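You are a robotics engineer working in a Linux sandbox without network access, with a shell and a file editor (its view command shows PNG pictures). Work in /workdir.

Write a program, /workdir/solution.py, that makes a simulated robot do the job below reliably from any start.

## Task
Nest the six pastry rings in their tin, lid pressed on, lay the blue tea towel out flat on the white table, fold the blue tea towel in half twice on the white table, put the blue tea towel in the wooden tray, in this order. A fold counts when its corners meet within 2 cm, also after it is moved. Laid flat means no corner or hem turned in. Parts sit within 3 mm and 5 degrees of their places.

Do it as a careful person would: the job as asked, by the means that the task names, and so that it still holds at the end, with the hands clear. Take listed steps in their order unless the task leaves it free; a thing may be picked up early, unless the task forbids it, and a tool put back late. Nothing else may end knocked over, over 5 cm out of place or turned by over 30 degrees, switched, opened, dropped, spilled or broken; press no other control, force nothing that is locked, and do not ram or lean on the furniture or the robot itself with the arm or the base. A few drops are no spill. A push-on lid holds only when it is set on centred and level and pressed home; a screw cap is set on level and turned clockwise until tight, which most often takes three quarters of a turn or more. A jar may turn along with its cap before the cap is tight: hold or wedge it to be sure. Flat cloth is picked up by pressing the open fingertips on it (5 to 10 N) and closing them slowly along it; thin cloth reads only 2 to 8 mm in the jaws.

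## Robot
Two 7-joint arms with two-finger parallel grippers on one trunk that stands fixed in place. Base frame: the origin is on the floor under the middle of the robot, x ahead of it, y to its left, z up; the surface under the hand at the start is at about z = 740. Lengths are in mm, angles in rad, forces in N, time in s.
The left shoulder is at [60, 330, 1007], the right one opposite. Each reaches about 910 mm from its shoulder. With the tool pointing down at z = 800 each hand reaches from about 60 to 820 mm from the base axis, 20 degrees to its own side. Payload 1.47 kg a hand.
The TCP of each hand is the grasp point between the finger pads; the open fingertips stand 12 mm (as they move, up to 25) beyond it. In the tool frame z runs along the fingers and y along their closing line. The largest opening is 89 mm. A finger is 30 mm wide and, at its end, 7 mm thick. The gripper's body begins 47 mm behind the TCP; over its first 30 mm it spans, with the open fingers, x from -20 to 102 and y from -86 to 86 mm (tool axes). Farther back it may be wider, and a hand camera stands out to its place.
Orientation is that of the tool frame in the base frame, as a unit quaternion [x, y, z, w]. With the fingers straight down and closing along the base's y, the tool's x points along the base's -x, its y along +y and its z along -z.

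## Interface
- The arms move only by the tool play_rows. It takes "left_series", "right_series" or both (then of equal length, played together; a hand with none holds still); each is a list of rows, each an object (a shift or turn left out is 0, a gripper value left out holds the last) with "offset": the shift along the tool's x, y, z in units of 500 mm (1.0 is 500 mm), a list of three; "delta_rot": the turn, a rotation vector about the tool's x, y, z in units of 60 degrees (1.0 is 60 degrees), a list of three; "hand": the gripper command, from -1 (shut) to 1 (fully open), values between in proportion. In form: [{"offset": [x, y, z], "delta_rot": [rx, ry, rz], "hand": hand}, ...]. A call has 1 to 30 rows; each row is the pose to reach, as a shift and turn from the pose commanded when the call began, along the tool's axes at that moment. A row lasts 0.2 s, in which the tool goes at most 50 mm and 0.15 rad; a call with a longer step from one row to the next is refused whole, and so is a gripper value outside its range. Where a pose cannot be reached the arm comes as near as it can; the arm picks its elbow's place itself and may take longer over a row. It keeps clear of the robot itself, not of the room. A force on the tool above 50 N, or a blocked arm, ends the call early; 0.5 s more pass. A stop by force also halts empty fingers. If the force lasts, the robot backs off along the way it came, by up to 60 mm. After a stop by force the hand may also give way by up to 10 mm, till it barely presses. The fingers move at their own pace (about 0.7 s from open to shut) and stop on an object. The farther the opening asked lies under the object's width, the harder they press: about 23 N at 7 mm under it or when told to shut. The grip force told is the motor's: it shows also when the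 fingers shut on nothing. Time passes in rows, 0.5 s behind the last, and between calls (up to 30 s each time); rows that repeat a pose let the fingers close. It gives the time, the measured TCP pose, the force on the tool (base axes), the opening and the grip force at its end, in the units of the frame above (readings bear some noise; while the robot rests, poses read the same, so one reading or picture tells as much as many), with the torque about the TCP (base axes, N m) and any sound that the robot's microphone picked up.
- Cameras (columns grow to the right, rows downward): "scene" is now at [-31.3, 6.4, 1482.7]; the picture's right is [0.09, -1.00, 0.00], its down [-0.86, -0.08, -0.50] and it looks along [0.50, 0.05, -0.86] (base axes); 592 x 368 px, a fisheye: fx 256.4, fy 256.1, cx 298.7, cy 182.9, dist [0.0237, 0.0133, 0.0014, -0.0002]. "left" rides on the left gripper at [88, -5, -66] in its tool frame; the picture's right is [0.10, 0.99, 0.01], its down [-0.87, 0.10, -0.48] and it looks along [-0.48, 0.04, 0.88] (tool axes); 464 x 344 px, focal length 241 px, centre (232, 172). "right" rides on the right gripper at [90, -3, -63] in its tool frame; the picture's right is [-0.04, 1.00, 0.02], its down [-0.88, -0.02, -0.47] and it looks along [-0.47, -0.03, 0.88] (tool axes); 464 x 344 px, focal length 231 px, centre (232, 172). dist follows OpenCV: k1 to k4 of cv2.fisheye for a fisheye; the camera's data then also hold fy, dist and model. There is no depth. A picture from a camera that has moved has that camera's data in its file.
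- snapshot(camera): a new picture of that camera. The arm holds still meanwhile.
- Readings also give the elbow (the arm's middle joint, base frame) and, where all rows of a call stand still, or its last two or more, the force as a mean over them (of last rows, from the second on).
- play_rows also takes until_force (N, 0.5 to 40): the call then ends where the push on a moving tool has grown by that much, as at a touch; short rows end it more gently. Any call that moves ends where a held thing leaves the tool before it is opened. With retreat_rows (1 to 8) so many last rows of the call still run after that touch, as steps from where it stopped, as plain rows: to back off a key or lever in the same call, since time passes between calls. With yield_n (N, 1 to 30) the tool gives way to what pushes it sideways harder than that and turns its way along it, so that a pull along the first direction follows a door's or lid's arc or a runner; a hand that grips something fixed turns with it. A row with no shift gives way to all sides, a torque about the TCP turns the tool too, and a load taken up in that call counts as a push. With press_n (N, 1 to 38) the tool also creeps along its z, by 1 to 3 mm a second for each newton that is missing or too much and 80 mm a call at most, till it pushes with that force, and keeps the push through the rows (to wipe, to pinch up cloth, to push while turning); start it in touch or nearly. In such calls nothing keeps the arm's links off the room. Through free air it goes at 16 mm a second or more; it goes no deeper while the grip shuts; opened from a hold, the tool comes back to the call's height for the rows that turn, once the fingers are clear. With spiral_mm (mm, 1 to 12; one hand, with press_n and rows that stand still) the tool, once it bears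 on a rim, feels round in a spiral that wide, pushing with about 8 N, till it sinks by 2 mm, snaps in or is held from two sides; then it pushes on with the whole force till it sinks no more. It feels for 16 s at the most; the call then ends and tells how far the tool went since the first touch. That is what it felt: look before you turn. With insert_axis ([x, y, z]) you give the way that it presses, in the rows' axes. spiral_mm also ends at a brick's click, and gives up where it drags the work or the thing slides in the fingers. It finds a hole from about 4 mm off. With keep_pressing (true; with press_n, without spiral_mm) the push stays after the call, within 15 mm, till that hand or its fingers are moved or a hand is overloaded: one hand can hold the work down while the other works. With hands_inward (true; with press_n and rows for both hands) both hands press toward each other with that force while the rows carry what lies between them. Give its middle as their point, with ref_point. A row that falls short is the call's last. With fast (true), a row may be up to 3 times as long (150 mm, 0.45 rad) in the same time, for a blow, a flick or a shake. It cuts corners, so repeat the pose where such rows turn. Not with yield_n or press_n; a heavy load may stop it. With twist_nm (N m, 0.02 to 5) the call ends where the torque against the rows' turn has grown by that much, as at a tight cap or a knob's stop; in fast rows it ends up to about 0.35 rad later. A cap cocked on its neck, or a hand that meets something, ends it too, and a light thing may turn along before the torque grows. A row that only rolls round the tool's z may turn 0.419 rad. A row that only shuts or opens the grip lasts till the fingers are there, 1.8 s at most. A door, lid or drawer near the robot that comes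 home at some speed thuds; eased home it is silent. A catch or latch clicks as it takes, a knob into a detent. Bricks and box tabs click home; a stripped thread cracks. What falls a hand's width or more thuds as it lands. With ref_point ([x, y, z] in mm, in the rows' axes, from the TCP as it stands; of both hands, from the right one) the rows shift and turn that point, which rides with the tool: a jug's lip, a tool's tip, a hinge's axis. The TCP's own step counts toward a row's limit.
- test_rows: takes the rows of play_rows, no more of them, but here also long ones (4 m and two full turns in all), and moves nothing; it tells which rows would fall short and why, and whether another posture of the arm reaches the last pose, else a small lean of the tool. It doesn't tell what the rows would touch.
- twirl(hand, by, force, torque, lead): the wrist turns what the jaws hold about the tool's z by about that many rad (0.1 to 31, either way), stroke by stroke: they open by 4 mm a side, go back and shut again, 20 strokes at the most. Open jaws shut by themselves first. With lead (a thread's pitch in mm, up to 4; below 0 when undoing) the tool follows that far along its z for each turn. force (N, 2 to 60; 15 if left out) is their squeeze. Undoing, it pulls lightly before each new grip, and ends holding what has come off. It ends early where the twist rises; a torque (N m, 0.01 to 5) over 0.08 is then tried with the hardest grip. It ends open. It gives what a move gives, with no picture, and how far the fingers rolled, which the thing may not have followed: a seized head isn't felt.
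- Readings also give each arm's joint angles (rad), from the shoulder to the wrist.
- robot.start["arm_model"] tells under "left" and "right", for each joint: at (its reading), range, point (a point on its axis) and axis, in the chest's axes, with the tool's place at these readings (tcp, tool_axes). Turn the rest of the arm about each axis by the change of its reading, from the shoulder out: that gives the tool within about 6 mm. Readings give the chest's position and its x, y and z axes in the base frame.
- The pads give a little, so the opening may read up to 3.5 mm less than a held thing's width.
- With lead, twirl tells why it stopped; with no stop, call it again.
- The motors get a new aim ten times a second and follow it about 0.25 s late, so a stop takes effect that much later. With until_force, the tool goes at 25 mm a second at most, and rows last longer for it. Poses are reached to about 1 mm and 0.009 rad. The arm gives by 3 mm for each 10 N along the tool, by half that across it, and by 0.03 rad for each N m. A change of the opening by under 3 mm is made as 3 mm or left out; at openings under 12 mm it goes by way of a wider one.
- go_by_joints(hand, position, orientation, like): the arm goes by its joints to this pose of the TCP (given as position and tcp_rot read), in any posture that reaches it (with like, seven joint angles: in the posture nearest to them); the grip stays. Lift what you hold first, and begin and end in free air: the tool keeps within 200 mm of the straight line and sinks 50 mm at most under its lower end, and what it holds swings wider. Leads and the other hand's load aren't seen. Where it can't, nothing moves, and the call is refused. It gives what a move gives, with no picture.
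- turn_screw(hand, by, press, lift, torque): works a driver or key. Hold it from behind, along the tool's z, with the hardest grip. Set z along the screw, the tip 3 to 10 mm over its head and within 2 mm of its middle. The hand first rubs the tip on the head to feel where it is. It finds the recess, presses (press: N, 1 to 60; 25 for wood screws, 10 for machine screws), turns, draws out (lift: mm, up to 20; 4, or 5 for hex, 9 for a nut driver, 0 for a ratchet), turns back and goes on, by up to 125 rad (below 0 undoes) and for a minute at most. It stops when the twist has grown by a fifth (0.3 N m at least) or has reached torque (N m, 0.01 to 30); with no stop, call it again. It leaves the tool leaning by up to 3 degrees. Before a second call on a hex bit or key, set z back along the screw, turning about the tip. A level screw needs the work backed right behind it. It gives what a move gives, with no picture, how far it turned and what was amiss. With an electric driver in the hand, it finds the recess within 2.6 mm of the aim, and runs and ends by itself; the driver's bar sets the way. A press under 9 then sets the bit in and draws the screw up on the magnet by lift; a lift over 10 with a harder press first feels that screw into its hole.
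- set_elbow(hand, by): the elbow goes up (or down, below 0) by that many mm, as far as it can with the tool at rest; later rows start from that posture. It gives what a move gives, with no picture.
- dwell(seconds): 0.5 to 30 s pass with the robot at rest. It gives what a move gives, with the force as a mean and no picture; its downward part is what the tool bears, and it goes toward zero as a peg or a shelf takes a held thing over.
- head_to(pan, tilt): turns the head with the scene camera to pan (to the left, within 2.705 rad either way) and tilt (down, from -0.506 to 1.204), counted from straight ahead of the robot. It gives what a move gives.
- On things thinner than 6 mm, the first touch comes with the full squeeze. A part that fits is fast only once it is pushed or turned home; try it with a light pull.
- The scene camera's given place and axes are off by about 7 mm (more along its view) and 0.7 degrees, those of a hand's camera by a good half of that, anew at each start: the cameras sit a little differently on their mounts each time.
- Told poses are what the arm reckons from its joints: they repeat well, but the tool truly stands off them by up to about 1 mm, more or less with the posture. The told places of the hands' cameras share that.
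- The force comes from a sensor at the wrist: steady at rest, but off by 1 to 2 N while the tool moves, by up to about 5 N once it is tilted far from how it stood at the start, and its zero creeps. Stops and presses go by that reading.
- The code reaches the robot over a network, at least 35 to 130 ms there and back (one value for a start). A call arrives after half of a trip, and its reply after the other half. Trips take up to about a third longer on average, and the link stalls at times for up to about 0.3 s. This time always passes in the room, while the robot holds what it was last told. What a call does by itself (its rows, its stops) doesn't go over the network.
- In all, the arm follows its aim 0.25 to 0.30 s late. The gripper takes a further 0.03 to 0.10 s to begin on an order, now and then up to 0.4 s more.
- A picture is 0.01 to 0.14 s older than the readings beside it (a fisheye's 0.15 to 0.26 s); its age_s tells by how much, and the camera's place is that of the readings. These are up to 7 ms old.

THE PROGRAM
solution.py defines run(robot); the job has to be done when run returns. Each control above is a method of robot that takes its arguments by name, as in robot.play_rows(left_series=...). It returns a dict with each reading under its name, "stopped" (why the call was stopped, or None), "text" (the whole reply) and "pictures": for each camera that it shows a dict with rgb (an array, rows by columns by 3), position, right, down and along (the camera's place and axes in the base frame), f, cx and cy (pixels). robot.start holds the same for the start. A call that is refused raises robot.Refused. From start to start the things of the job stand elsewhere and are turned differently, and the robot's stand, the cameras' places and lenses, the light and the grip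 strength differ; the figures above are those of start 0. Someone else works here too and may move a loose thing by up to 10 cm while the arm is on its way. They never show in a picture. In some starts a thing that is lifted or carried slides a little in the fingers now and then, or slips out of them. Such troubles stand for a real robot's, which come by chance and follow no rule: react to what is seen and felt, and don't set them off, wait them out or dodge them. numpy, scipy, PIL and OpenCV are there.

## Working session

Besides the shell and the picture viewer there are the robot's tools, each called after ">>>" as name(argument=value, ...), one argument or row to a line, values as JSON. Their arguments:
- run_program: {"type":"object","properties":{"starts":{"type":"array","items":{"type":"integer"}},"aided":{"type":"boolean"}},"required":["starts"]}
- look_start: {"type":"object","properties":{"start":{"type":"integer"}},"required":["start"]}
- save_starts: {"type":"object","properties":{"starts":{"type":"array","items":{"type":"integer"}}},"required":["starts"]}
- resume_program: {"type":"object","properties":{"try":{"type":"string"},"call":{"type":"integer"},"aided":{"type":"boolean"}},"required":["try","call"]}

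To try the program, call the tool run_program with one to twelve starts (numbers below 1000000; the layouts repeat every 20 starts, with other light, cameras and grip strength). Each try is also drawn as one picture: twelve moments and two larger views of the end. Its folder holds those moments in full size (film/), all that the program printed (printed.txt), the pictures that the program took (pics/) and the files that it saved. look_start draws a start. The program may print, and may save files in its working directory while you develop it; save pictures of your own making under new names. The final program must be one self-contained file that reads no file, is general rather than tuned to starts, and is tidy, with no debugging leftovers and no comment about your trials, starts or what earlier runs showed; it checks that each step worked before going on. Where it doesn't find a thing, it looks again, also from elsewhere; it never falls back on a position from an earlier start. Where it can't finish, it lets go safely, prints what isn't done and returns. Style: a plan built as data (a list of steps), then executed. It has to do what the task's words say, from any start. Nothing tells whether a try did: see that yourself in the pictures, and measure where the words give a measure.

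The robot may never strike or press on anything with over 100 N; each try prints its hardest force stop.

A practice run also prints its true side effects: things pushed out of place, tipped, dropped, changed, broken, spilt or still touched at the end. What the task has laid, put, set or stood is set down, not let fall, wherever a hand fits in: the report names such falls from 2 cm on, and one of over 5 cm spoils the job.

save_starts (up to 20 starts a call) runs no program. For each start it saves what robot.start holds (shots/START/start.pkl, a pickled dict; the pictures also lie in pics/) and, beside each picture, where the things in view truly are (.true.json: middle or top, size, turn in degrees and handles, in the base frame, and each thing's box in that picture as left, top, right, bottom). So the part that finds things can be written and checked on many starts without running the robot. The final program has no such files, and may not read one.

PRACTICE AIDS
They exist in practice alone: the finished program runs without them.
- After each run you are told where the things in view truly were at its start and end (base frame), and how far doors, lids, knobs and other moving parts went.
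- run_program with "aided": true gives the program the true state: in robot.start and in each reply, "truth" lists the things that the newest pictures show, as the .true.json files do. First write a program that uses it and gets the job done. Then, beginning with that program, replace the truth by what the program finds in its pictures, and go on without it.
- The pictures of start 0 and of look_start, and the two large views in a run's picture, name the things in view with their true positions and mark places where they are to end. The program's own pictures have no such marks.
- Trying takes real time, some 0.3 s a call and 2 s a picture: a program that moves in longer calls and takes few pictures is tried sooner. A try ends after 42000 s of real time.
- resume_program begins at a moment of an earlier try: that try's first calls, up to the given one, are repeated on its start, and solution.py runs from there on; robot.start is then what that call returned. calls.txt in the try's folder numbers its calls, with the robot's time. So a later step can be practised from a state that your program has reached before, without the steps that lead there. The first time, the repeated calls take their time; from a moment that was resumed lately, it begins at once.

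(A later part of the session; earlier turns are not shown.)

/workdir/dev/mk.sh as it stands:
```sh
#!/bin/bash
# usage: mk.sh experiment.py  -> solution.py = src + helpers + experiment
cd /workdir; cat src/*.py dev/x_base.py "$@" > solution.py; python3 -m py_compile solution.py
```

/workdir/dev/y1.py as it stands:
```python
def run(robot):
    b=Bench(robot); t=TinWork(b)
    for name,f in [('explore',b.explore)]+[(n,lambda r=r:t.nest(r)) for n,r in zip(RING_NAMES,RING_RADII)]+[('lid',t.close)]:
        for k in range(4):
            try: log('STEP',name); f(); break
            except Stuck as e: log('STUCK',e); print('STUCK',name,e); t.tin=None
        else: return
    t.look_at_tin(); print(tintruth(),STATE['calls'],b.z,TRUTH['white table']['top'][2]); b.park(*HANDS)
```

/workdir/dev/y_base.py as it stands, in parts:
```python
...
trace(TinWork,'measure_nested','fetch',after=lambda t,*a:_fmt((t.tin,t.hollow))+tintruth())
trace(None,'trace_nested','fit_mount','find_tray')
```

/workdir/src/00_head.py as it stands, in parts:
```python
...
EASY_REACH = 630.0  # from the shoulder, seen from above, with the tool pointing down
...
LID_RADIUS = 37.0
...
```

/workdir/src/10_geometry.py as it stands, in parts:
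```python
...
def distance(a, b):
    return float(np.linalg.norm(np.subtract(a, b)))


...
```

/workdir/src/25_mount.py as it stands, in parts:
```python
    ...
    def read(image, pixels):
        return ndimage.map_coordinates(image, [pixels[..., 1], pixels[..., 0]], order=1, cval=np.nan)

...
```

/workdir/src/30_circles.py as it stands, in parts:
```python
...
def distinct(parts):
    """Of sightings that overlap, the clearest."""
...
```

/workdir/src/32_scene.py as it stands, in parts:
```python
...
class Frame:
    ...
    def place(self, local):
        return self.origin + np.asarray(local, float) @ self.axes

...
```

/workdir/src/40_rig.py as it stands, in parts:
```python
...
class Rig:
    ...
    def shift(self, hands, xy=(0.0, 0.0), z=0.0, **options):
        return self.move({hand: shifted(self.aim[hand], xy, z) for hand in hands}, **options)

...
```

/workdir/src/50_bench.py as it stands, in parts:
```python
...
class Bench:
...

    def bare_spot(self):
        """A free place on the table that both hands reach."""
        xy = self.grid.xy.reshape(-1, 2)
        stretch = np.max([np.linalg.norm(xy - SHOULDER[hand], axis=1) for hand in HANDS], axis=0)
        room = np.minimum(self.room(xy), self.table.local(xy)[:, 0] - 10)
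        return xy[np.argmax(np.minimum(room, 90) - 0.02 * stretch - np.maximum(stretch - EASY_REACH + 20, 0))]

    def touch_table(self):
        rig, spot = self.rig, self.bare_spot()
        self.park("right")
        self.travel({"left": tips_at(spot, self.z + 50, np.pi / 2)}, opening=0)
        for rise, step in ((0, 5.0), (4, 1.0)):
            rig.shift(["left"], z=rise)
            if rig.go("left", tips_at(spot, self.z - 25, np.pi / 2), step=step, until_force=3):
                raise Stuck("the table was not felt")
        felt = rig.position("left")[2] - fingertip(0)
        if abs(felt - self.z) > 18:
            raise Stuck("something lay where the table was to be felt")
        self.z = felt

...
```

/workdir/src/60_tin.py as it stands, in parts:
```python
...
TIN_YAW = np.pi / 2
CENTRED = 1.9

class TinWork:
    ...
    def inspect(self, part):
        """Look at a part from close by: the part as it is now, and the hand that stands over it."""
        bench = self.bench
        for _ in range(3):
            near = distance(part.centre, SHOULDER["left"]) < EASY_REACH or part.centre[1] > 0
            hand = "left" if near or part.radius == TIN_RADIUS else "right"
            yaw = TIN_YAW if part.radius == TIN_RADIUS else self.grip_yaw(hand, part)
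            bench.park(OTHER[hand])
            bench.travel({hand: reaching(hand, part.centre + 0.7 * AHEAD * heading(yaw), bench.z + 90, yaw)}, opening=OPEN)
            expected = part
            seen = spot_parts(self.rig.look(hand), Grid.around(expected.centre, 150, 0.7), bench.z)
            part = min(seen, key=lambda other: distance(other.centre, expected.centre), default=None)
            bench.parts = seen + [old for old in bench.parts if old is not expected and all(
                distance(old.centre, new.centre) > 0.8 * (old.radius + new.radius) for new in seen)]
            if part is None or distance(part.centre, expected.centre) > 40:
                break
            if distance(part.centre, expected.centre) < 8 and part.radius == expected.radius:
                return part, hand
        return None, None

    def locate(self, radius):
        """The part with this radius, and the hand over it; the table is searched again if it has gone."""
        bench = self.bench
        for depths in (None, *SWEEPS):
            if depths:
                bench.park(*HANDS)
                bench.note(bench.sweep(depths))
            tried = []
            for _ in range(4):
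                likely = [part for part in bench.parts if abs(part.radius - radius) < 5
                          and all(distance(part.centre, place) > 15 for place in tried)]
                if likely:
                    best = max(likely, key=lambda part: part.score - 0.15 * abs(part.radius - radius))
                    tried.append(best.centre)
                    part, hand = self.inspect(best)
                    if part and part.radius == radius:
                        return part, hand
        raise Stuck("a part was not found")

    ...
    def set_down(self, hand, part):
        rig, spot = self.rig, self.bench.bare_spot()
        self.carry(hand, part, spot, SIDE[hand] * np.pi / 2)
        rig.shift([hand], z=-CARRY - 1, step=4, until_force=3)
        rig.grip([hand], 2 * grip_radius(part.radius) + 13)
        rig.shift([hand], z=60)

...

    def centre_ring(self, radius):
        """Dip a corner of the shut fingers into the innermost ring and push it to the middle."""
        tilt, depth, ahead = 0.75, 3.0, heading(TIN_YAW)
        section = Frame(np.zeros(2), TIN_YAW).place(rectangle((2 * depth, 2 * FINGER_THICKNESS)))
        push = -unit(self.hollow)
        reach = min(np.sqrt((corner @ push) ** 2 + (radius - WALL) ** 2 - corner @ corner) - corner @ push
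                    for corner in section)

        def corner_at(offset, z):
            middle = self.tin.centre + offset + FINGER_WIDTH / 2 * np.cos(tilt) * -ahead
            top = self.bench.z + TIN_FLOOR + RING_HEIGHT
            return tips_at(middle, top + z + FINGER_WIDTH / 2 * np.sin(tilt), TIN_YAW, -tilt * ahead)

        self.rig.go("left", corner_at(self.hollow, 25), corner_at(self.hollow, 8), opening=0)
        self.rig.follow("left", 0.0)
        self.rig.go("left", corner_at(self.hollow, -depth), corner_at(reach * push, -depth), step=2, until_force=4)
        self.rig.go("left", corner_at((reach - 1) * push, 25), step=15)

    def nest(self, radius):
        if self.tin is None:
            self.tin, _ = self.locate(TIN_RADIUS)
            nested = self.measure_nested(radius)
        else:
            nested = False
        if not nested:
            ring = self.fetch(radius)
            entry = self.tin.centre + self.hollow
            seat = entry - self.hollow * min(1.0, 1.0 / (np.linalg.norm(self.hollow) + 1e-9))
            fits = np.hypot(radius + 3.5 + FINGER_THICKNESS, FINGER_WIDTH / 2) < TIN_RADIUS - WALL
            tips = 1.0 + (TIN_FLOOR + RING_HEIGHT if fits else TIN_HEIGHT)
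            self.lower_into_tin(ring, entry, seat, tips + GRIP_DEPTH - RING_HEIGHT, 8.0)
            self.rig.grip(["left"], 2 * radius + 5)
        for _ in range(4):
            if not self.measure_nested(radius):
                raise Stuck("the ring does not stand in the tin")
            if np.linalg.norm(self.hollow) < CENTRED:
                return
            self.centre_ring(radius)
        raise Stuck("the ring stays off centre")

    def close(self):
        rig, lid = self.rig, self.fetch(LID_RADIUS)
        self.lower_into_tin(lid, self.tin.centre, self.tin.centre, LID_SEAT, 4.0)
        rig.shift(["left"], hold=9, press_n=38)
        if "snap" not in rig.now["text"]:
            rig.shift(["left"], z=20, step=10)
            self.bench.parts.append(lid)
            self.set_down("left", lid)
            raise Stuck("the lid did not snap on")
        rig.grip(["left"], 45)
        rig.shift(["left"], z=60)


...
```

```bash
cd /workdir; grep -E "^(<|STEP|STUCK|  !)" runs/028_start1/log.txt | grep -v -E "trace_nested|< pick|lower_into" | cut -c1-200; echo; grep -E "^(< insp|< note|< centre|STEP|STUCK|  !)" runs/028_start3/log.txt | cut -c1-330 | tail -12; sed -n '/STEP lid/,$p' runs/028_start1/log.txt | grep '#' | cut -c1-200
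```

```text
STEP explore
< find_tray (., 740.00, (Frame([284.2, -809.5] -22.4), Frame([284.2, -809.5] -13.8), Frame([284.2, -809.5] -5.2), Frame([284.2, -809.5] 3.3), Frame([284.2, -809.5] 11.9), Frame([286.0, -789.5] -22.4),
< find_tray (., 740.00, (Frame([432.0, -381.7] -6.4))) -> (Frame([428.4, -373.9] -6.6), 0.89) 
< find_tray (.) -> None (740.00, Frame([218.0, 0.0] -5.2), Frame([428.4, -373.9] -6.6), ())
< fit_mount (., [337.8, 320.3, 939.9], [[-0.0, -1.0, -0.0], [-1.0, -0.0, 0.0], [-0.0, 0.0, -1.0]], 88.90) -> ([-3.5, 3.3, -3.5, 0.0, 0.0, 0.0], 1.00) 
< fit_mount (., [305.7, -27.6, 940.3], [[-0.0, 1.0, -0.0], [1.0, -0.0, -0.0], [-0.0, -0.0, -1.0]], 88.90) -> ([-3.4, -3.9, 3.6, -0.0, 0.0, 0.0], 1.00) 
< calibrate (.) -> None (740.00, Frame([218.0, 0.0] -5.2), Frame([428.4, -373.9] -6.6), ())
< note (., {left:(., ., ., ., ., .), right:(., ., ., ., ., .)}) -> None (740.00, Frame([218.0, 0.0] -5.2), Frame([428.4, -373.9] -6.6), (Part([484.7, 111.6] r18 1.31), Part([342.2, 107.7] r14 1.24), P
< touch_table (.) -> None (748.04, Frame([218.0, 0.0] -5.2), Frame([428.4, -373.9] -6.6), (Part([484.7, 111.6] r18 1.31), Part([342.2, 107.7] r14 1.24), Part([305.7, -36.5] r22 1.17), Part([347.8, 207
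< note (., {left:(., ., ., ., ., .), right:(., ., ., ., ., .)}) -> None (748.04, Frame([210.0, 0.0] -3.7), Frame([428.4, -373.9] -6.6), (Part([381.9, 295.3] r37 1.41), Part([484.0, 110.2] r18 1.28), P
STEP largest
< inspect (., Part([484.9, 217.1] r34 1.18)) -> (Part([486.2, 218.0] r34 1.21), left) 
< measure_nested (., 29.50) -> False (Part([486.4, 218.3] r34 1.21), [0.0, 0.0])TRUE tin [486. 218.] 
< inspect (., Part([329.1, -200.2] r30 1.17)) -> (Part([328.1, -201.5] r30 1.14), left) 
< fetch (., 29.50) -> Part([486.1, 267.1] r30 1.14) (Part([486.4, 218.4] r34 1.21), [0.0, 0.0])TRUE tin [486. 218.] 
< measure_nested (., 29.50) -> True (Part([486.6, 218.3] r34 1.21), [0.8, -1.7])TRUE tin [486. 218.] largest[ 1 -1  0]/0
STEP large
< inspect (., Part([352.0, 203.3] r26 1.10)) -> (Part([353.7, 204.3] r26 1.05), left) 
< fetch (., 25.70) -> Part([487.2, 269.9] r26 1.05) (Part([486.5, 218.4] r34 1.21), [0.8, -1.7])TRUE tin [486. 218.] largest[ 1 -1  0]/0
< measure_nested (., 25.70) -> True (Part([486.4, 218.1] r34 1.21), [1.2, -0.3])TRUE tin [486. 218.] large p[1 0 0]/0 largest[ 1 -1  0]/0
STEP medium
< inspect (., Part([306.0, -32.3] r22 1.14)) -> (Part([306.8, -34.4] r22 0.94), left) 
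< fetch (., 21.90) -> Part([486.4, 268.3] r22 0.94) (Part([486.5, 218.5] r34 1.21), [1.2, -0.3])TRUE tin [486. 218.] large p[1 0 0]/0 largest[ 1 -1  0]/0
< measure_nested (., 21.90) -> True (Part([486.3, 218.2] r34 1.21), [0.7, 0.1])TRUE tin [486. 218.] medium [0 1 0]/0 large p[1 0 0]/0 largest[ 1 -1  0]/0
STEP small
< inspect (., Part([484.0, 110.2] r18 1.28)) -> (Part([484.0, 110.7] r18 1.05), left) 
< fetch (., 18.10) -> Part([486.4, 268.5] r18 1.05) (Part([486.6, 218.2] r34 1.21), [0.7, 0.1])TRUE tin [486. 218.] medium [0 1 0]/0 large p[1 0 0]/0 largest[ 1 -1  0]/0
< measure_nested (., 18.10) -> True (Part([486.9, 218.7] r34 1.21), [-0.5, 1.0])TRUE tin [486. 219.] small p[0 1 0]/0 medium [1 0 0]/0 large p[1 0 0]/0 largest[ 1 -2  0]/0
STEP very small
< inspect (., Part([340.3, 105.2] r14 0.78)) -> (Part([342.2, 107.4] r14 0.91), left) 
< fetch (., 14.30) -> Part([487.1, 269.4] r14 0.91) (Part([487.2, 218.5] r34 1.21), [-0.5, 1.0])TRUE tin [486. 219.] small p[0 1 0]/0 medium [1 0 0]/0 large p[1 0 0]/0 largest[ 1 -2  0]/0
< measure_nested (., 14.30) -> True (Part([486.9, 218.5] r34 1.21), [-0.2, 0.5])TRUE tin [486. 219.] very sm[0 0 0]/0 small p[0 1 0]/0 medium [1 0 0]/0 large p[1 0 0]/0 largest[ 1 -2  0]/0
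STEP smallest
< inspect (., Part([216.5, -103.6] r10 0.96)) -> (Part([216.6, -105.2] r10 0.92), left) 
< fetch (., 10.50) -> Part([486.9, 269.2] r10 0.92) (Part([486.9, 218.6] r34 1.21), [-0.2, 0.5])TRUE tin [486. 219.] very sm[0 0 0]/0 small p[0 1 0]/0 medium [1 0 0]/0 large p[1 0 0]/0 largest[ 1 -2  
< measure_nested (., 10.50) -> True (Part([487.0, 218.6] r34 1.21), [-0.7, -0.1])TRUE tin [486. 219.] smalles[0 0 0]/0 very sm[0 0 0]/0 small p[0 1 0]/0 medium [1 0 0]/0 large p[1 0 0]/0 largest[ 1 -2
STEP lid
< inspect (., Part([381.5, 294.9] r37 1.29)) -> (Part([383.3, 296.3] r37 1.65), left) 
< fetch (., 37.00) -> Part([486.9, 268.2] r37 1.65) (Part([487.1, 219.0] r34 1.21), [-0.7, -0.1])TRUE tin [486. 219.] smalles[0 0 0]/0 very sm[0 0 0]/0 small p[0 1 0]/0 medium [1 0 0]/0 large p[1 0 0]

< inspect (., Part([374.9, -262.1] r26 0.93)) -> (Part([374.6, -261.3] r26 1.14), right) 
< inspect (., Part([394.7, -143.8] r26 1.14)) -> (Part([394.8, -146.4] r26 0.84), left) 
STEP medium
< inspect (., Part([417.1, -47.3] r22 0.93)) -> (Part([416.8, -45.9] r22 0.89), left) 
STEP small
< inspect (., Part([403.4, 195.7] r18 1.05)) -> (Part([402.1, 195.9] r18 0.89), left) 
STEP very small
< inspect (., Part([347.8, 232.6] r14 0.93)) -> (Part([347.3, 232.8] r14 0.92), left) 
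STEP smallest
< inspect (., Part([642.1, 37.2] r10 0.91)) -> (Part([644.7, 35.8] r10 0.94), left) 
STEP lid
< inspect (., Part([426.7, 104.6] r37 1.44)) -> (Part([427.3, 103.9] r37 1.72), left) 
  #116 play 5  t=166 real 1.1    ('l', [380.5, 329.3, 862.6], [-0.4, -0.1, -0.1], 88.9)
  #117 snap 38 left
  #118 play 4  t=167 real 1.1    ('l', [382.8, 295.7, 817.2], [0.1, 0.2, 0.3], 35.3)
  #119 play 5 {'until_force': 6} t=169 real 1.1    ('l', [382.6, 296.0, 792.2], [-0.2, 0.1, 0.0], 35.3)
  #120 play 1  t=170 real 1.6    ('l', [382.8, 296.0, 792.3], [-0.1, -0.1, 0.0], 21.3)
  #121 play 3  t=172 real 1.2    ('l', [382.3, 295.8, 837.7], [0.3, -0.6, -0.2], 21.3)
  #122 play 5  t=173 real 1.5    ('l', [486.9, 268.2, 837.3], [-0.3, 0.0, -0.3], 21.3)
  #123 snap 39 left
  #124 play 2  t=174 real 1.0    ('l', [486.5, 218.3, 837.8], [-0.2, 0.2, -0.4], 21.3)
  #125 play 7 {'until_force': 4} t=176 real 3.7 l changed by as much as was asked; the commanded pose now lies on the    ('l', [487.6, 218.9, 823.8], [0.0, -0.1, 0.5], 21.3)
  #126 play 10 {'press_n': 38} t=179 real 6.4   HEARD : snap ('l', [491.3, 217.5, 812.6], [-11.2, 2.6, 37.6], 21.7)
  #127 play 1  t=181 real 3.7    ('l', [491.9, 217.9, 812.8], [-0.3, 0.1, 0.2], 45.2)
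  #128 play 2  t=182 real 0.7    ('l', [487.8, 219.0, 853.3], [-0.3, 0.2, 0.4], 45.2)
  #129 play 4  t=184 real 0.9    ('l', [486.9, 268.5, 842.9], [-0.2, 0.0, 0.3], 45.2)
  #130 snap 40 left
  #131 play 11  t=187 real 2.0    ('l', [250.1, 480.7, 1080.2], [0.0, -0.4, -0.1], 88.9) ('r', [250.3, -479.9, 1079.5], [-0.1, -0.3, -0.2], 88.9)
```

```bash
cd /workdir && python3 - <<'E'
s=open('src/60_tin.py').read()
s=s.replace('''        rig.shift(["left"], hold=9, press_n=38)
        if "snap" not in rig.now["text"]:
            rig.shift''','''        for force in (14, 22, 30, 38, 38):
            rig.shift(["left"], hold=7, press_n=force)
            if "snap" in rig.now["text"]:
                break
        else:
            rig.shift''')
open('src/60_tin.py','w').write(s)
s=open('dev/y1.py').read()
open('dev/y1.py','w').write('CENTRED=1.1\n'+s)
E
sed -i "s/trace(None,'trace_nested','fit_mount','find_tray')/trace(None,'trace_nested')/" dev/y_base.py; dev/mk.sh dev/y_base.py dev/y1.py
```

```text
(no output)
```

>>> run_program(
  starts=[8,11,17,13,5,6],
  aided=true,
)

```text
start 8: the program ran to its end; ended at 249 s after 158 calls; force stops 0; side effects: none; picture: runs/029_start8/film.png
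truly, at the start (base frame, mm): smallest pastry ring middle [474.0, 29.0, 749.0], turned -151.0 degrees; very small pastry ring middle [306.0, 112.0, 749.0], turned 53.0 degrees; small pastry ring middle [300.0, -129.0, 749.0], turned 176.0 degrees; medium pastry ring middle [362.0, 27.0, 749.0], turned 71.0 degrees; large pastry ring middle [490.0, -241.0, 749.0], turned -107.0 degrees; largest pastry ring middle [308.0, -233.0, 749.0], turned 128.0 degrees; tin lid middle [352.0, 178.0, 748.0], turned 179.0 degrees; blue tea towel middle [499.0, -67.0, 759.0], its own corners [[614.0, 8.0, 740.0], [578.0, -75.0, 742.0], [382.0, -146.0, 735.0], [582.0, -14.0, 783.0]], 16% lying open; white table top [566.0, 264.0, 734.0], turned -90.0 degrees; linen tray top [441.0, -435.0, 740.0], turned -87.0 degrees; ring tin middle [479.0, 169.0, 753.0], turned -139.0 degrees; green t-shirt middle [456.0, 444.0, 763.0], its own corners (two of the hem, then the upper outer ends) [[508.0, 386.0, 736.0], [419.0, 423.0, 736.0], [519.0, 503.0, 736.0], [503.0, 461.0, 771.0]], the middle of its top edge [492.0, 469.0, 764.0], 22% lying open; wooden tray middle [441.0, -435.0, 749.0], turned -87.0 degrees
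truly, at the end (base frame, mm): tin lid middle [481.0, 169.0, 779.0], turned 179.0 degrees; blue tea towel middle [499.0, -67.0, 759.0], its own corners [[615.0, 7.0, 740.0], [578.0, -75.0, 742.0], [382.0, -146.0, 735.0], [582.0, -13.0, 783.0]], 16% lying open; white table top [566.0, 264.0, 734.0], turned -90.0 degrees; linen tray top [441.0, -435.0, 740.0], turned -87.0 degrees; green t-shirt middle [456.0, 444.0, 763.0], its own corners (two of the hem, then the upper outer ends) [[508.0, 386.0, 736.0], [419.0, 423.0, 736.0], [519.0, 503.0, 736.0], [503.0, 461.0, 771.0]], the middle of its top edge [492.0, 469.0, 764.0], 22% lying open; wooden tray middle [441.0, -435.0, 749.0], turned -87.0 degrees
TRUE tin [481. 169.] smalles[-1  1  0]/0 very sm[1 0 0]/0 small p[-1  1  0]/0 medium [0 0 0]/0 large p[0 1 0]/0 largest[0 1 0]/0 tin lid[ 0  0 26]/0 157 734.7413601349979 734.0

start 11: the program ran to its end; ended at 208 s after 147 calls; force stops 0; side effects: none; picture: runs/029_start11/film.png
truly, at the start (base frame, mm): smallest pastry ring middle [465.0, 265.0, 756.0], turned -40.0 degrees; very small pastry ring middle [307.0, 222.0, 756.0], turned -88.0 degrees; small pastry ring middle [463.0, 19.0, 756.0], turned -161.0 degrees; medium pastry ring middle [334.0, -43.0, 756.0], turned 29.0 degrees; large pastry ring middle [349.0, -108.0, 756.0], turned 42.0 degrees; largest pastry ring middle [367.0, -189.0, 756.0], turned -27.0 degrees; tin lid middle [405.0, 120.0, 755.0], turned 2.0 degrees; blue tea towel middle [547.0, -86.0, 761.0], its own corners [[629.0, 32.0, 743.0], [657.0, -62.0, 742.0], [446.0, -185.0, 742.0], [561.0, -93.0, 800.0]], 20% lying open; white table top [611.0, 288.0, 741.0], turned -85.0 degrees; linen tray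 top [567.0, -378.0, 747.0], turned -78.0 degrees; ring tin middle [513.0, 174.0, 760.0], turned -108.0 degrees; wooden tray middle [567.0, -378.0, 756.0], turned -78.0 degrees; green t-shirt middle [487.0, 459.0, 769.0], its own corners (two of the hem, then the upper outer ends) [[544.0, 405.0, 743.0], [453.0, 435.0, 742.0], [546.0, 523.0, 742.0], [533.0, 479.0, 777.0]], the middle of its top edge [522.0, 487.0, 770.0], 22% lying open
truly, at the end (base frame, mm): tin lid middle [516.0, 175.0, 785.0], turned 3.0 degrees; blue tea towel middle [547.0, -86.0, 761.0], its own corners [[629.0, 32.0, 743.0], [657.0, -62.0, 742.0], [446.0, -185.0, 742.0], [561.0, -93.0, 800.0]], 20% lying open; white table top [611.0, 288.0, 741.0], turned -85.0 degrees; linen tray top [567.0, -378.0, 747.0], turned -78.0 degrees; green t-shirt middle [487.0, 459.0, 769.0], its own corners (two of the hem, then the upper outer ends) [[544.0, 405.0, 743.0], [453.0, 435.0, 742.0], [546.0, 523.0, 742.0], [533.0, 479.0, 777.0]], the middle of its top edge [522.0, 487.0, 770.0], 22% lying open
TRUE tin [516. 175.] smalles[ 0 -1  0]/0 very sm[-1  0  0]/0 small p[ 1 -1  0]/0 medium [0 0 0]/0 large p[0 0 0]/0 largest[ 0 -1  0]/0 tin lid[ 0  0 25]/0 146 740.9413601349979 741.0

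start 17: the program ran to its end; ended at 263 s after 188 calls; force stops 0; side effects: none; picture: runs/029_start17/film.png
truly, at the start (base frame, mm): smallest pastry ring middle [407.0, 177.0, 748.0], turned -86.0 degrees; very small pastry ring middle [351.0, 150.0, 748.0], turned 104.0 degrees; small pastry ring middle [354.0, 93.0, 748.0], turned -60.0 degrees; medium pastry ring middle [317.0, -96.0, 748.0], turned -15.0 degrees; large pastry ring middle [334.0, 4.0, 748.0], turned -107.0 degrees; largest pastry ring middle [327.0, -192.0, 748.0], turned -86.0 degrees; tin lid middle [403.0, 262.0, 747.0], turned 82.0 degrees; blue tea towel middle [578.0, -27.0, 755.0], its own corners [[684.0, 87.0, 757.0], [681.0, 0.0, 734.0], [485.0, -156.0, 734.0], [623.0, 24.0, 785.0]], 20% lying open; white table top [620.0, 351.0, 733.0], turned -90.0 degrees; linen tray top [520.0, -358.0, 739.0], turned -88.0 degrees; ring tin middle [511.0, 253.0, 752.0], turned -63.0 degrees; wooden tray middle [520.0, -358.0, 748.0], turned -88.0 degrees; green t-shirt middle [511.0, 532.0, 762.0], its own corners (two of the hem, then the upper outer ends) [[563.0, 473.0, 735.0], [475.0, 511.0, 735.0], [575.0, 590.0, 734.0], [558.0, 548.0, 770.0]], the middle of its top edge [548.0, 556.0, 762.0], 22% lying open
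truly, at the end (base frame, mm): tin lid middle [513.0, 254.0, 777.0], turned 81.0 degrees; blue tea towel middle [578.0, -27.0, 755.0], its own corners [[684.0, 87.0, 757.0], [681.0, 0.0, 734.0], [485.0, -156.0, 734.0], [623.0, 24.0, 785.0]], 20% lying open; white table top [620.0, 351.0, 733.0], turned -90.0 degrees; linen tray top [520.0, -358.0, 739.0], turned -88.0 degrees; green t-shirt middle [511.0, 532.0, 762.0], its own corners (two of the hem, then the upper outer ends) [[563.0, 473.0, 735.0], [475.0, 511.0, 735.0], [575.0, 590.0, 734.0], [558.0, 548.0, 770.0]], the middle of its top edge [548.0, 556.0, 762.0], 22% lying open
STUCK very small the ring stays off centre
STUCK very small the ring stays off centre
TRUE tin [513. 254.] smalles[0 0 0]/0 very sm[-1  0  0]/0 small p[ 0 -1  0]/0 medium [-1 -1  0]/0 large p[0 0 0]/0 largest[ 0 -1  0]/0 tin lid[ 0  0 25]/0 187 733.3413601349979 733.0

start 13: the program ran to its end; ended at 241 s after 157 calls; force stops 0; side effects: none; picture: runs/029_start13/film.png
truly, at the start (base frame, mm): smallest pastry ring middle [314.0, -232.0, 755.0], turned 34.0 degrees; very small pastry ring middle [536.0, 55.0, 755.0], turned -136.0 degrees; small pastry ring middle [412.0, 131.0, 755.0], turned -135.0 degrees; medium pastry ring middle [346.0, 217.0, 755.0], turned 81.0 degrees; large pastry ring middle [343.0, 24.0, 755.0], turned 12.0 degrees; largest pastry ring middle [420.0, 296.0, 755.0], turned -80.0 degrees; tin lid middle [353.0, -70.0, 754.0], turned 35.0 degrees; blue tea towel middle [574.0, -89.0, 768.0], its own corners [[648.0, -17.0, 741.0], [668.0, -96.0, 741.0], [456.0, -151.0, 741.0], [653.0, -42.0, 798.0]], 17% lying open; white table top [659.0, 296.0, 740.0], turned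 -94.0 degrees; linen tray top [459.0, -383.0, 746.0], turned -81.0 degrees; ring tin middle [565.0, 197.0, 759.0], turned -141.0 degrees; wooden tray middle [459.0, -383.0, 755.0], turned -81.0 degrees; green t-shirt middle [564.0, 484.0, 769.0], its own corners (two of the hem, then the upper outer ends) [[611.0, 422.0, 742.0], [526.0, 466.0, 742.0], [631.0, 538.0, 742.0], [612.0, 497.0, 777.0]], the middle of its top edge [602.0, 506.0, 770.0], 22% lying open
truly, at the end (base frame, mm): tin lid middle [570.0, 197.0, 785.0], turned 35.0 degrees; blue tea towel middle [574.0, -89.0, 768.0], its own corners [[648.0, -17.0, 741.0], [668.0, -96.0, 741.0], [456.0, -151.0, 741.0], [653.0, -42.0, 798.0]], 17% lying open; white table top [659.0, 296.0, 740.0], turned -94.0 degrees; linen tray top [459.0, -383.0, 746.0], turned -81.0 degrees; wooden tray middle [459.0, -383.0, 755.0], turned -81.0 degrees; green t-shirt middle [564.0, 484.0, 769.0], its own corners (two of the hem, then the upper outer ends) [[611.0, 422.0, 742.0], [526.0, 466.0, 742.0], [631.0, 538.0, 742.0], [612.0, 497.0, 777.0]], the middle of its top edge [602.0, 506.0, 770.0], 22% lying open
TRUE tin [570. 197.] smalles[0 1 0]/0 very sm[0 1 0]/0 small p[0 1 0]/0 medium [0 0 0]/0 large p[0 1 0]/0 largest[1 1 0]/0 tin lid[ 0  0 26]/0 156 740.7413601349979 740.0

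start 5: the program ran to its end; ended at 329 s after 217 calls; force stops 0; side effects: none; picture: runs/029_start5/film.png
truly, at the start (base frame, mm): smallest pastry ring middle [494.0, -46.0, 752.0], turned -124.0 degrees; very small pastry ring middle [404.0, -17.0, 752.0], turned 89.0 degrees; small pastry ring middle [413.0, -287.0, 752.0], turned -68.0 degrees; medium pastry ring middle [441.0, -185.0, 752.0], turned -72.0 degrees; large pastry ring middle [603.0, 31.0, 752.0], turned 87.0 degrees; largest pastry ring middle [478.0, -303.0, 752.0], turned -103.0 degrees; tin lid middle [455.0, 276.0, 751.0], turned -19.0 degrees; blue tea towel middle [604.0, -164.0, 761.0], its own corners [[694.0, -71.0, 738.0], [698.0, -166.0, 738.0], [481.0, -225.0, 738.0], [682.0, -138.0, 770.0]], 18% lying open; white table top [734.0, 210.0, 737.0], turned -94.0 degrees; linen tray top [579.0, -485.0, 743.0], turned -92.0 degrees; ring tin middle [637.0, 119.0, 756.0], turned -105.0 degrees; green t-shirt middle [639.0, 398.0, 765.0], its own corners (two of the hem, then the upper outer ends) [[686.0, 336.0, 739.0], [601.0, 380.0, 738.0], [707.0, 452.0, 738.0], [687.0, 411.0, 774.0]], the middle of its top edge [678.0, 420.0, 766.0], 22% lying open
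truly, at the end (base frame, mm): tin lid middle [640.0, 118.0, 781.0], turned -20.0 degrees; blue tea towel middle [604.0, -164.0, 761.0], its own corners [[694.0, -71.0, 738.0], [698.0, -166.0, 738.0], [481.0, -225.0, 738.0], [682.0, -138.0, 770.0]], 18% lying open; white table top [734.0, 210.0, 737.0], turned -94.0 degrees; linen tray top [579.0, -485.0, 743.0], turned -92.0 degrees
STUCK largest a part did not arrive in the grip
STUCK largest a part was not in the grip
TRUE tin [640. 118.] smalles[-1  0  0]/0 very sm[-1  1  0]/0 small p[0 1 0]/0 medium [ 0 -1  0]/0 large p[0 1 0]/0 largest[0 0 0]/180 tin lid[ 0  0 25]/0 216 737.1413601349979 737.0

start 6: the program ran to its end; ended at 298 s after 188 calls; force stops 0; side effects: none; picture: runs/029_start6/film.png
truly, at the start (base frame, mm): smallest pastry ring middle [514.0, 11.0, 754.0], turned -112.0 degrees; very small pastry ring middle [350.0, -40.0, 754.0], turned 173.0 degrees; small pastry ring middle [498.0, 70.0, 754.0], turned 92.0 degrees; medium pastry ring middle [409.0, -85.0, 754.0], turned -74.0 degrees; large pastry ring middle [422.0, 224.0, 754.0], turned 102.0 degrees; largest pastry ring middle [460.0, -293.0, 754.0], turned -87.0 degrees; tin lid middle [395.0, -221.0, 753.0], turned 124.0 degrees; blue tea towel middle [559.0, -82.0, 757.0], its own corners [[662.0, 38.0, 746.0], [672.0, -48.0, 750.0], [463.0, -189.0, 740.0], [492.0, -92.0, 765.0]], 23% lying open; white table top [652.0, 254.0, 739.0], turned -87.0 degrees; linen tray top [564.0, -463.0, 745.0], turned -83.0 degrees; wooden tray middle [564.0, -463.0, 754.0], turned -83.0 degrees; ring tin middle [575.0, 147.0, 758.0], turned -67.0 degrees; green t-shirt middle [533.0, 428.0, 767.0], its own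 corners (two of the hem, then the upper outer ends) [[587.0, 373.0, 741.0], [497.0, 405.0, 740.0], [593.0, 491.0, 740.0], [579.0, 447.0, 775.0]], the middle of its top edge [568.0, 455.0, 768.0], 22% lying open
truly, at the end (base frame, mm): tin lid middle [577.0, 147.0, 783.0], turned 124.0 degrees; blue tea towel middle [559.0, -82.0, 757.0], its own corners [[662.0, 38.0, 746.0], [672.0, -48.0, 750.0], [463.0, -189.0, 740.0], [492.0, -92.0, 765.0]], 23% lying open; white table top [652.0, 254.0, 739.0], turned -87.0 degrees; linen tray top [564.0, -463.0, 745.0], turned -83.0 degrees; green t-shirt middle [533.0, 428.0, 767.0], its own corners (two of the hem, then the upper outer ends) [[587.0, 373.0, 741.0], [497.0, 405.0, 740.0], [593.0, 491.0, 740.0], [579.0, 447.0, 775.0]], the middle of its top edge [568.0, 455.0, 768.0], 22% lying open
STUCK medium the ring stays off centre
TRUE tin [577. 147.] smalles[0 0 0]/0 very sm[0 0 0]/0 small p[-1  0  0]/0 medium [ 0 -1  0]/0 large p[-1  0  0]/0 largest[-1  1  0]/0 tin lid[ 0  0 25]/0 187 739.3413601349979 739.0
```

```bash
cd /workdir; for d in runs/029*; do echo $d; grep -E "^(< measure|< centre|STUCK|  !)" $d/log.txt | grep -E -B1 -A1 "centre|STUCK" | sed 's/Part([^)]*)//' | cut -c1-130; done
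```

```text
runs/029_start11
< measure_nested (., 29.50) -> True (, [-0.2, -2.3])TRUE tin [513. 174.] largest[-1 -2  0]/0
< centre_ring (., 29.50) -> None 
< measure_nested (., 29.50) -> True (, [0.5, -0.4])TRUE tin [513. 174.] largest[0 0 0]/0
--
< measure_nested (., 14.30) -> True (, [-0.6, 1.3])TRUE tin [513. 174.] very sm[0 2 0]/0 small p[1 1 0]/0 medium [0 1 0]/0 large p
< centre_ring (., 14.30) -> None 
< measure_nested (., 14.30) -> True (, [-0.5, 1.3])TRUE tin [513. 174.] very sm[0 2 0]/0 small p[1 1 0]/0 medium [0 1 0]/0 large p
< centre_ring (., 14.30) -> None 
< measure_nested (., 14.30) -> True (, [-0.4, 0.7])TRUE tin [513. 174.] very sm[0 2 0]/0 small p[1 1 0]/0 medium [0 1 0]/0 large p
runs/029_start13
< measure_nested (., 29.50) -> True (, [2.3, 1.2])TRUE tin [566. 197.] largest[2 2 0]/0
< centre_ring (., 29.50) -> None 
< measure_nested (., 29.50) -> True (, [0.7, 0.4])TRUE tin [566. 197.] largest[0 1 0]/0
< measure_nested (., 25.70) -> True (, [2.8, 0.2])TRUE tin [566. 197.] large p[2 1 0]/0 largest[1 1 0]/0
< centre_ring (., 25.70) -> None 
< measure_nested (., 25.70) -> True (, [1.4, 0.1])TRUE tin [566. 197.] large p[1 1 0]/0 largest[1 1 0]/0
< centre_ring (., 25.70) -> None 
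< measure_nested (., 25.70) -> True (, [1.1, 0.0])TRUE tin [566. 197.] large p[0 1 0]/0 largest[1 1 0]/0
< measure_nested (., 21.90) -> True (, [1.1, -0.5])TRUE tin [566. 197.] medium [1 1 0]/0 large p[1 1 0]/0 largest[1 1 0]/0
< centre_ring (., 21.90) -> None 
< measure_nested (., 21.90) -> True (, [0.5, -0.4])TRUE tin [566. 197.] medium [0 1 0]/0 large p[1 1 0]/0 largest[1 1 0]/0
--
< measure_nested (., 10.50) -> True (, [1.3, 0.1])TRUE tin [567. 198.] smalles[2 0 0]/0 very sm[0 1 0]/0 small p[1 0 0]/0 medium [
< centre_ring (., 10.50) -> None 
< measure_nested (., 10.50) -> True (, [0.9, 0.1])TRUE tin [567. 198.] smalles[1 0 0]/0 very sm[0 1 0]/0 small p[1 0 0]/0 medium [
runs/029_start17
< measure_nested (., 21.90) -> True (, [-0.7, -1.0])TRUE tin [511. 253.] medium [-1  0  0]/0 large p[0 1 0]/0 largest[0 0 0]/0
< centre_ring (., 21.90) -> None 
< measure_nested (., 21.90) -> True (, [-0.2, -0.5])TRUE tin [511. 253.] medium [-1  0  0]/0 large p[0 1 0]/0 largest[0 0 0]/0
--
< measure_nested (., 14.30) -> True (, [-1.0, 1.3])TRUE tin [511. 253.] very sm[-1  2  0]/0 small p[0 0 0]/0 medium [0 0 0]/0 larg
< centre_ring (., 14.30) -> None 
< measure_nested (., 14.30) -> True (, [-1.0, 1.3])TRUE tin [511. 253.] very sm[-1  2  0]/0 small p[0 0 0]/0 medium [0 0 0]/0 larg
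< centre_ring (., 14.30) -> None 
< measure_nested (., 14.30) -> True (, [-0.8, 1.1])TRUE tin [511. 253.] very sm[-1  2  0]/0 small p[0 0 0]/0 medium [0 0 0]/0 larg
< centre_ring (., 14.30) -> None 
< measure_nested (., 14.30) -> True (, [-0.8, 1.0])TRUE tin [511. 253.] very sm[-1  2  0]/0 small p[0 0 0]/0 medium [0 0 0]/0 larg
< centre_ring (., 14.30) -> None 
STUCK the ring stays off centre
< measure_nested (., 14.30) -> True (, [-0.9, 1.0])TRUE tin [511. 253.] very sm[-1  2  0]/0 small p[0 0 0]/0 medium [0 0 0]/0 larg
< measure_nested (., 14.30) -> True (, [-0.8, 1.1])TRUE tin [511. 253.] very sm[-1  2  0]/0 small p[0 0 0]/0 medium [0 0 0]/0 larg
< centre_ring (., 14.30) -> None 
< measure_nested (., 14.30) -> True (, [-0.8, 1.1])TRUE tin [511. 253.] very sm[-1  2  0]/0 small p[0 0 0]/0 medium [0 0 0]/0 larg
< centre_ring (., 14.30) -> None 
< measure_nested (., 14.30) -> True (, [-0.8, 1.1])TRUE tin [511. 253.] very sm[-1  2  0]/0 small p[0 0 0]/0 medium [0 0 0]/0 larg
< centre_ring (., 14.30) -> None 
< measure_nested (., 14.30) -> True (, [-0.8, 1.0])TRUE tin [511. 253.] very sm[-1  2  0]/0 small p[0 0 0]/0 medium [0 0 0]/0 larg
< centre_ring (., 14.30) -> None 
STUCK the ring stays off centre
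< measure_nested (., 14.30) -> True (, [-0.6, 0.8])TRUE tin [511. 253.] very sm[-1  1  0]/0 small p[0 0 0]/0 medium [0 0 0]/0 larg
runs/029_start5
< measure_nested (., 29.50) -> False (, [0.0, 0.0])TRUE tin [637. 119.] 
STUCK a part did not arrive in the grip
< measure_nested (., 29.50) -> False (, [0.0, 0.0])TRUE tin [637. 119.] 
STUCK a part was not in the grip
< measure_nested (., 29.50) -> False (, [0.0, 0.0])TRUE tin [637. 119.] 
--
< measure_nested (., 21.90) -> True (, [-0.3, -1.4])TRUE tin [637. 119.] medium [ 0 -1  0]/0 large p[0 0 0]/0 largest[ 0 -1  0]/18
< centre_ring (., 21.90) -> None 
< measure_nested (., 21.90) -> True (, [-0.1, -1.0])TRUE tin [637. 119.] medium [ 0 -1  0]/0 large p[0 0 0]/0 largest[ 0 -1  0]/18
< measure_nested (., 18.10) -> True (, [-1.7, -1.6])TRUE tin [636. 119.] small p[-2 -1  0]/0 medium [0 0 0]/0 large p[1 1 0]/0 lar
< centre_ring (., 18.10) -> None 
< measure_nested (., 18.10) -> True (, [0.2, 0.1])TRUE tin [636. 119.] small p[0 1 0]/0 medium [0 0 0]/0 large p[1 1 0]/0 largest[
< measure_nested (., 14.30) -> True (, [-1.4, 0.6])TRUE tin [636. 119.] very sm[-1  1  0]/0 small p[0 1 0]/0 medium [0 0 0]/0 larg
< centre_ring (., 14.30) -> None 
< measure_nested (., 14.30) -> True (, [-1.1, 0.4])TRUE tin [636. 119.] very sm[-1  1  0]/0 small p[0 1 0]/0 medium [0 0 0]/0 larg
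< centre_ring (., 14.30) -> None 
< measure_nested (., 14.30) -> True (, [-1.1, 0.4])TRUE tin [636. 119.] very sm[-1  1  0]/0 small p[0 1 0]/0 medium [0 0 0]/0 larg
< centre_ring (., 14.30) -> None 
< measure_nested (., 14.30) -> True (, [-1.0, 0.4])TRUE tin [636. 119.] very sm[-1  1  0]/0 small p[0 1 0]/0 medium [0 0 0]/0 larg
runs/029_start6
< measure_nested (., 25.70) -> True (, [-2.4, 0.5])TRUE tin [575. 147.] large p[-3  1  0]/0 largest[-1  2  0]/0
< centre_ring (., 25.70) -> None 
< measure_nested (., 25.70) -> True (, [-0.9, -0.0])TRUE tin [575. 147.] large p[-1  1  0]/0 largest[-1  2  0]/0
< measure_nested (., 21.90) -> True (, [0.6, -1.4])TRUE tin [575. 147.] medium [0 0 0]/0 large p[-1  1  0]/0 largest[-1  2  0]/0
< centre_ring (., 21.90) -> None 
< measure_nested (., 21.90) -> True (, [0.4, -1.2])TRUE tin [575. 147.] medium [0 0 0]/0 large p[-1  1  0]/0 largest[-1  2  0]/0
< centre_ring (., 21.90) -> None 
< measure_nested (., 21.90) -> True (, [0.5, -1.2])TRUE tin [575. 147.] medium [0 0 0]/0 large p[-1  1  0]/0 largest[-1  2  0]/0
< centre_ring (., 21.90) -> None 
< measure_nested (., 21.90) -> True (, [0.4, -1.2])TRUE tin [575. 147.] medium [0 0 0]/0 large p[-1  1  0]/0 largest[-1  2  0]/0
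< centre_ring (., 21.90) -> None 
STUCK the ring stays off centre
< measure_nested (., 21.90) -> True (, [0.3, -0.9])TRUE tin [575. 147.] medium [0 0 0]/0 large p[-1  1  0]/0 largest[-1  2  0]/0
runs/029_start8
< measure_nested (., 14.30) -> True (, [1.5, -0.7])TRUE tin [479. 169.] very sm[1 0 0]/0 small p[0 1 0]/0 medium [1 1 0]/0 large p
< centre_ring (., 14.30) -> None 
< measure_nested (., 14.30) -> True (, [1.1, -0.6])TRUE tin [479. 169.] very sm[1 0 0]/0 small p[0 1 0]/0 medium [1 1 0]/0 large p
< centre_ring (., 14.30) -> None 
< measure_nested (., 14.30) -> True (, [1.0, -0.6])TRUE tin [479. 169.] very sm[1 0 0]/0 small p[0 1 0]/0 medium [1 1 0]/0 large p
< centre_ring (., 14.30) -> None 
< measure_nested (., 14.30) -> True (, [0.8, -0.3])TRUE tin [479. 169.] very sm[1 0 0]/0 small p[0 1 0]/0 medium [1 1 0]/0 large p
```

```bash
cd /workdir && sed -n '/STEP largest/,/STEP large$/p' runs/029_start5/log.txt | cut -c1-190 | sed -n '8,62p' | grep -v -E "trace_nested|measure_n"; ls runs/029_start5/snap_02[0-9]*
```

```text
  #38 play 15  t=56 real 2.0    ('l', [250.4, 480.5, 1079.6], [0.1, 0.0, -0.2], 88.9)
  #39 play 11  t=59 real 1.8    ('r', [495.9, -332.6, 852.1], [-0.5, -0.5, -0.3], 88.9)
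  #40 snap 20 right
< inspect (., Part([478.9, -302.4] r30 1.20)) -> (Part([478.7, -301.9] r30 1.12), right) 
  #41 play 4  t=61 real 0.9    ('r', [478.2, -301.3, 804.5], [-0.4, -0.3, -0.7], 72.0)
  #42 play 5 {'until_force': 6} t=62 real 0.9    ('r', [478.5, -301.2, 780.0], [-0.4, -0.4, -0.1], 72.0)
  #43 play 1  t=64 real 1.7    ('r', [478.5, -301.5, 780.0], [0.3, 0.0, -0.5], 58.5)
  #44 play 3  t=65 real 1.2    ('r', [478.5, -301.4, 825.1], [0.6, -0.2, -0.6], 58.5)
< pick (., right, Part([478.7, -301.9] r30 1.12)) -> None 
  #45 play 14  t=69 real 3.5    ('r', [479.8, 55.5, 825.0], [0.4, 0.1, -0.9], 58.5)
  #46 play 12 {'until_force': 3} t=72 real 3.8 l changed by as much as was asked; the commanded pose now lies on the    ('r', [480.0, 55.6, 779.6], [-0.2, -0.4, 0.7], 58.5)
  #47 play 1  t=73 real 0.7    ('r', [480.0, 55.6, 779.6], [-0.1, -0.5, 0.2], 71.5)
  #48 play 2  t=74 real 0.6    ('r', [479.9, 54.8, 839.6], [0.2, -0.5, -0.7], 71.5)
< set_down (., right, Part([479.8, 55.5] r30 1.12)) -> None 
  #49 play 16  t=78 real 2.3    ('r', [249.0, -480.2, 1079.5], [0.4, 0.1, -0.6], 88.9)
  #50 play 14  t=82 real 2.1    ('l', [480.2, 91.4, 850.8], [-0.2, -0.1, 0.1], 88.9)
  #51 snap 21 left
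< inspect (., Part([479.8, 55.5] r30 1.12)) -> (Part([480.1, 54.3] r30 1.00), left) 
  #52 play 4  t=83 real 0.9    ('l', [481.3, 54.3, 804.0], [-0.2, -0.3, 0.1], 71.5)
  #53 play 5 {'until_force': 6} t=85 real 0.9    ('l', [481.1, 55.0, 779.2], [0.1, -0.1, 0.3], 71.5)
  #54 play 1  t=86 real 1.5    ('l', [481.1, 55.0, 779.4], [0.1, -0.1, 0.3], 58.5)
  #55 play 3  t=88 real 1.2    ('l', [480.5, 56.0, 823.6], [0.1, 0.0, -0.4], 58.5)
< pick (., left, Part([480.1, 54.3] r30 1.00)) -> None 
  #56 play 9  t=89 real 1.5 stopped in row 4 (left hand): the held thing left the tool; th   ('l', [555.1, 108.9, 823.7], [-0.1, -0.2, 0.1], 50.7)
STUCK a part did not arrive in the grip
STEP largest
  #57 play 5  t=90 real 0.9    ('l', [637.9, 154.2, 851.6], [0.0, -0.1, 0.1], 88.9)
  #58 snap 22 left
< inspect (., Part([637.2, 118.7] r34 1.54)) -> (Part([637.2, 118.9] r34 1.50), left) 
  #59 play 4  t=92 real 0.9    ('l', [637.8, 168.7, 831.9], [0.0, 0.0, 0.2], 88.9)
  #60 snap 23 left
  #61 play 5  t=94 real 0.9    ('l', [523.3, 178.5, 851.2], [0.2, -0.1, 0.1], 88.9)
  #62 snap 24 left
< inspect (., Part([523.1, 143.3] r30 0.99)) -> (Part([522.9, 143.0] r30 1.00), left) 
  #63 play 4  t=96 real 0.9    ('l', [523.0, 142.6, 803.8], [-0.1, 0.0, 0.0], 71.5)
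  #64 play 5 {'until_force': 6} t=97 real 1.0    ('l', [522.6, 143.2, 779.2], [-0.1, 0.0, 0.1], 71.5)
  #65 play 1  t=99 real 1.3    ('l', [522.6, 143.2, 779.2], [-0.1, 0.0, 0.1], 58.5)
  #66 play 3  t=100 real 1.3 stopped in row 3 (left hand): the held thing left the tool; th   ('l', [523.1, 143.2, 824.1], [-0.1, -0.3, 0.0], 50.7)
STUCK a part was not in the grip
STEP largest
  #67 play 7  t=102 real 1.5    ('l', [455.3, 311.4, 851.5], [0.1, -0.4, 0.0], 88.9)
  #68 snap 25 left
< inspect (., Part([455.2, 276.4] r37 1.30)) -> (Part([455.2, 276.1] r37 1.61), left) 
  #69 play 8  t=105 real 1.5    ('l', [637.5, 153.7, 851.6], [-0.1, -0.1, 0.1], 88.9)
  #70 snap 26 left
< inspect (., Part([636.8, 118.7] r34 0.66)) -> (Part([637.1, 119.1] r34 1.53), left) 
  #71 play 4  t=106 real 1.0    ('l', [637.0, 168.6, 832.5], [0.0, -0.2, 0.0], 88.9)
  #72 snap 27 left
  #73 play 5  t=108 real 1.0    ('l', [519.4, 172.6, 851.4], [0.0, 0.2, -0.2], 88.9)
  #74 snap 28 left
runs/029_start5/snap_020_right_inspect.pkl
runs/029_start5/snap_021_left_inspect.pkl
runs/029_start5/snap_022_left_inspect.pkl
runs/029_start5/snap_023_left_measure_nested.pkl
runs/029_start5/snap_024_left_inspect.pkl
runs/029_start5/snap_025_left_inspect.pkl
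runs/029_start5/snap_026_left_inspect.pkl
runs/029_start5/snap_027_left_measure_nested.pkl
runs/029_start5/snap_028_left_inspect.pkl
runs/029_start5/snap_029_left_fetch.pkl
```

```bash
cd /workdir && python3 - <<'E'
s=open('src/60_tin.py').read()
s=s.replace('CENTRED = 1.9','CENTRED = 1.6')
s=s.replace('def centre_ring(self, radius):','def centre_ring(self, radius, overshoot):').replace('reach = min(np.sqrt((corner @ push)','reach = overshoot + min(np.sqrt((corner @ push)').replace('''
                    for corner in section)''','''
                                for corner in section)''')
s=s.replace('''        for _ in range(4):
            if not self.measure_nested''','''        for overshoot in (0.6, 1.1, 1.6, 1.0):
            if not self.measure_nested''').replace('self.centre_ring(radius)','self.centre_ring(radius, overshoot)')
s=s.replace('''            bench.parts = seen + [old for old in bench.parts if old is not expected and all(
                distance(old.centre, new.centre) > 0.8 * (old.radius + new.radius) for new in seen)]
''','''            bench.parts = distinct(seen + [old for old in bench.parts if distance(old.centre, expected.centre) > 55])
''').replace('''            if distance(part.centre, expected.centre) < 8 and part.radius == expected.radius:''','''            if distance(part.centre, expected.centre) < 8 and part.radius == expected.radius and part in bench.parts:''')
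s=s.replace('''                likely = [part for part in bench.parts if abs(part.radius - radius) < 5
''','''                likely = [part for part in bench.parts if abs(part.radius - radius) < 5
                          and (part.radius == LID_RADIUS) == (radius == LID_RADIUS)
''').replace('''        rig, spot = self.rig, self.bench.bare_spot()
''','''        rig, spot = self.rig, self.bench.bare_spot(part.centre)
''')
open('src/60_tin.py','w').write(s)
s=open('src/50_bench.py').read()
s=s.replace('def bare_spot(self):','def bare_spot(self, near):').replace('''        return xy[np.argmax(np.minimum(room, 90) - 0.02 * stretch - np.maximum(stretch - EASY_REACH + 20, 0))]''','''        effort = 0.05 * np.linalg.norm(xy - near, axis=1) + np.maximum(stretch - EASY_REACH + 20, 0)
        return xy[np.argmax(np.minimum(room, 70) - effort)]''').replace('self.bare_spot()','self.bare_spot(self.table.place((150, 0)))')
open('src/50_bench.py','w').write(s)
E
ls runs/00[5-7]_start0/*.pkl runs/01[3-5]_start0/*.pkl runs/02[3-6]_start0/*.pkl | sed 's/runs.//; s/_start0.snap//; s/.pkl//' | tr '\n' ' '
```

```text
005_001_scene_ 005_002_left_heap 005_003_left_corner 005_004_left_pinched 005_005_left_lifted 005_006_scene_ 005_007_right_corner 005_008_right_pinched 005_009_right_lifted 005_010_scene_diag 005_011_scene_taut 006_001_scene_tips 006_002_scene_released 006_003_right_corner 006_004_right_pinched 006_005_right_lifted 006_006_scene_hang 006_007_scene_taut 006_008_left_taut 006_009_right_taut 007_001_scene_hang1 007_002_scene_trail 007_003_left_tip 007_004_left_pinched 007_005_left_lifted 007_006_scene_diag 007_007_scene_tips 007_008_scene_released 007_009_left_corner 007_010_left_pinched 007_011_scene_taut 013_001_scene_ 013_002_left_pinched 013_003_right_pinched 013_004_left_far0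 013_005_right_far0 013_006_left_far1 013_007_right_far1 013_008_left_pinched 013_009_right_pinched 013_010_left_near0 013_011_right_near0 013_012_left_near1 013_013_right_near1 014_001_scene_ 014_002_left_pinched 014_003_scene_hang 014_004_scene_turned 014_005_left_laid 014_006_left_fold1 014_007_right_fold1 014_008_left_pinched 014_009_right_pinched 014_010_scene_hang2 014_011_scene_laid2 014_012_left_fold2 014_013_right_fold2 015_001_right_top 015_002_right_open 015_003_right_open 015_004_scene_open 015_005_left_pinched 015_006_right_pinched 015_007_scene_hang2 015_008_left_fold2 015_009_right_fold2 023_001_right_over 023_002_right_pinched 023_003_scene_hang 023_004_scene_over 023_005_right_laid 023_006_right_end 024_001_right_laid 024_002_right_open 024_003_right_open2 024_004_right_end 025_001_scene_ 025_002_left_fold1 025_003_right_fold1 025_004_left_pinched 025_005_right_pinched 025_006_scene_hang2 025_007_scene_laid2 025_008_left_fold2 025_009_right_fold2 026_001_scene_ 026_002_right_t0.4_i3_p7 026_003_scene_ 026_004_right_t0.4_i3_p7 026_005_scene_ 
```

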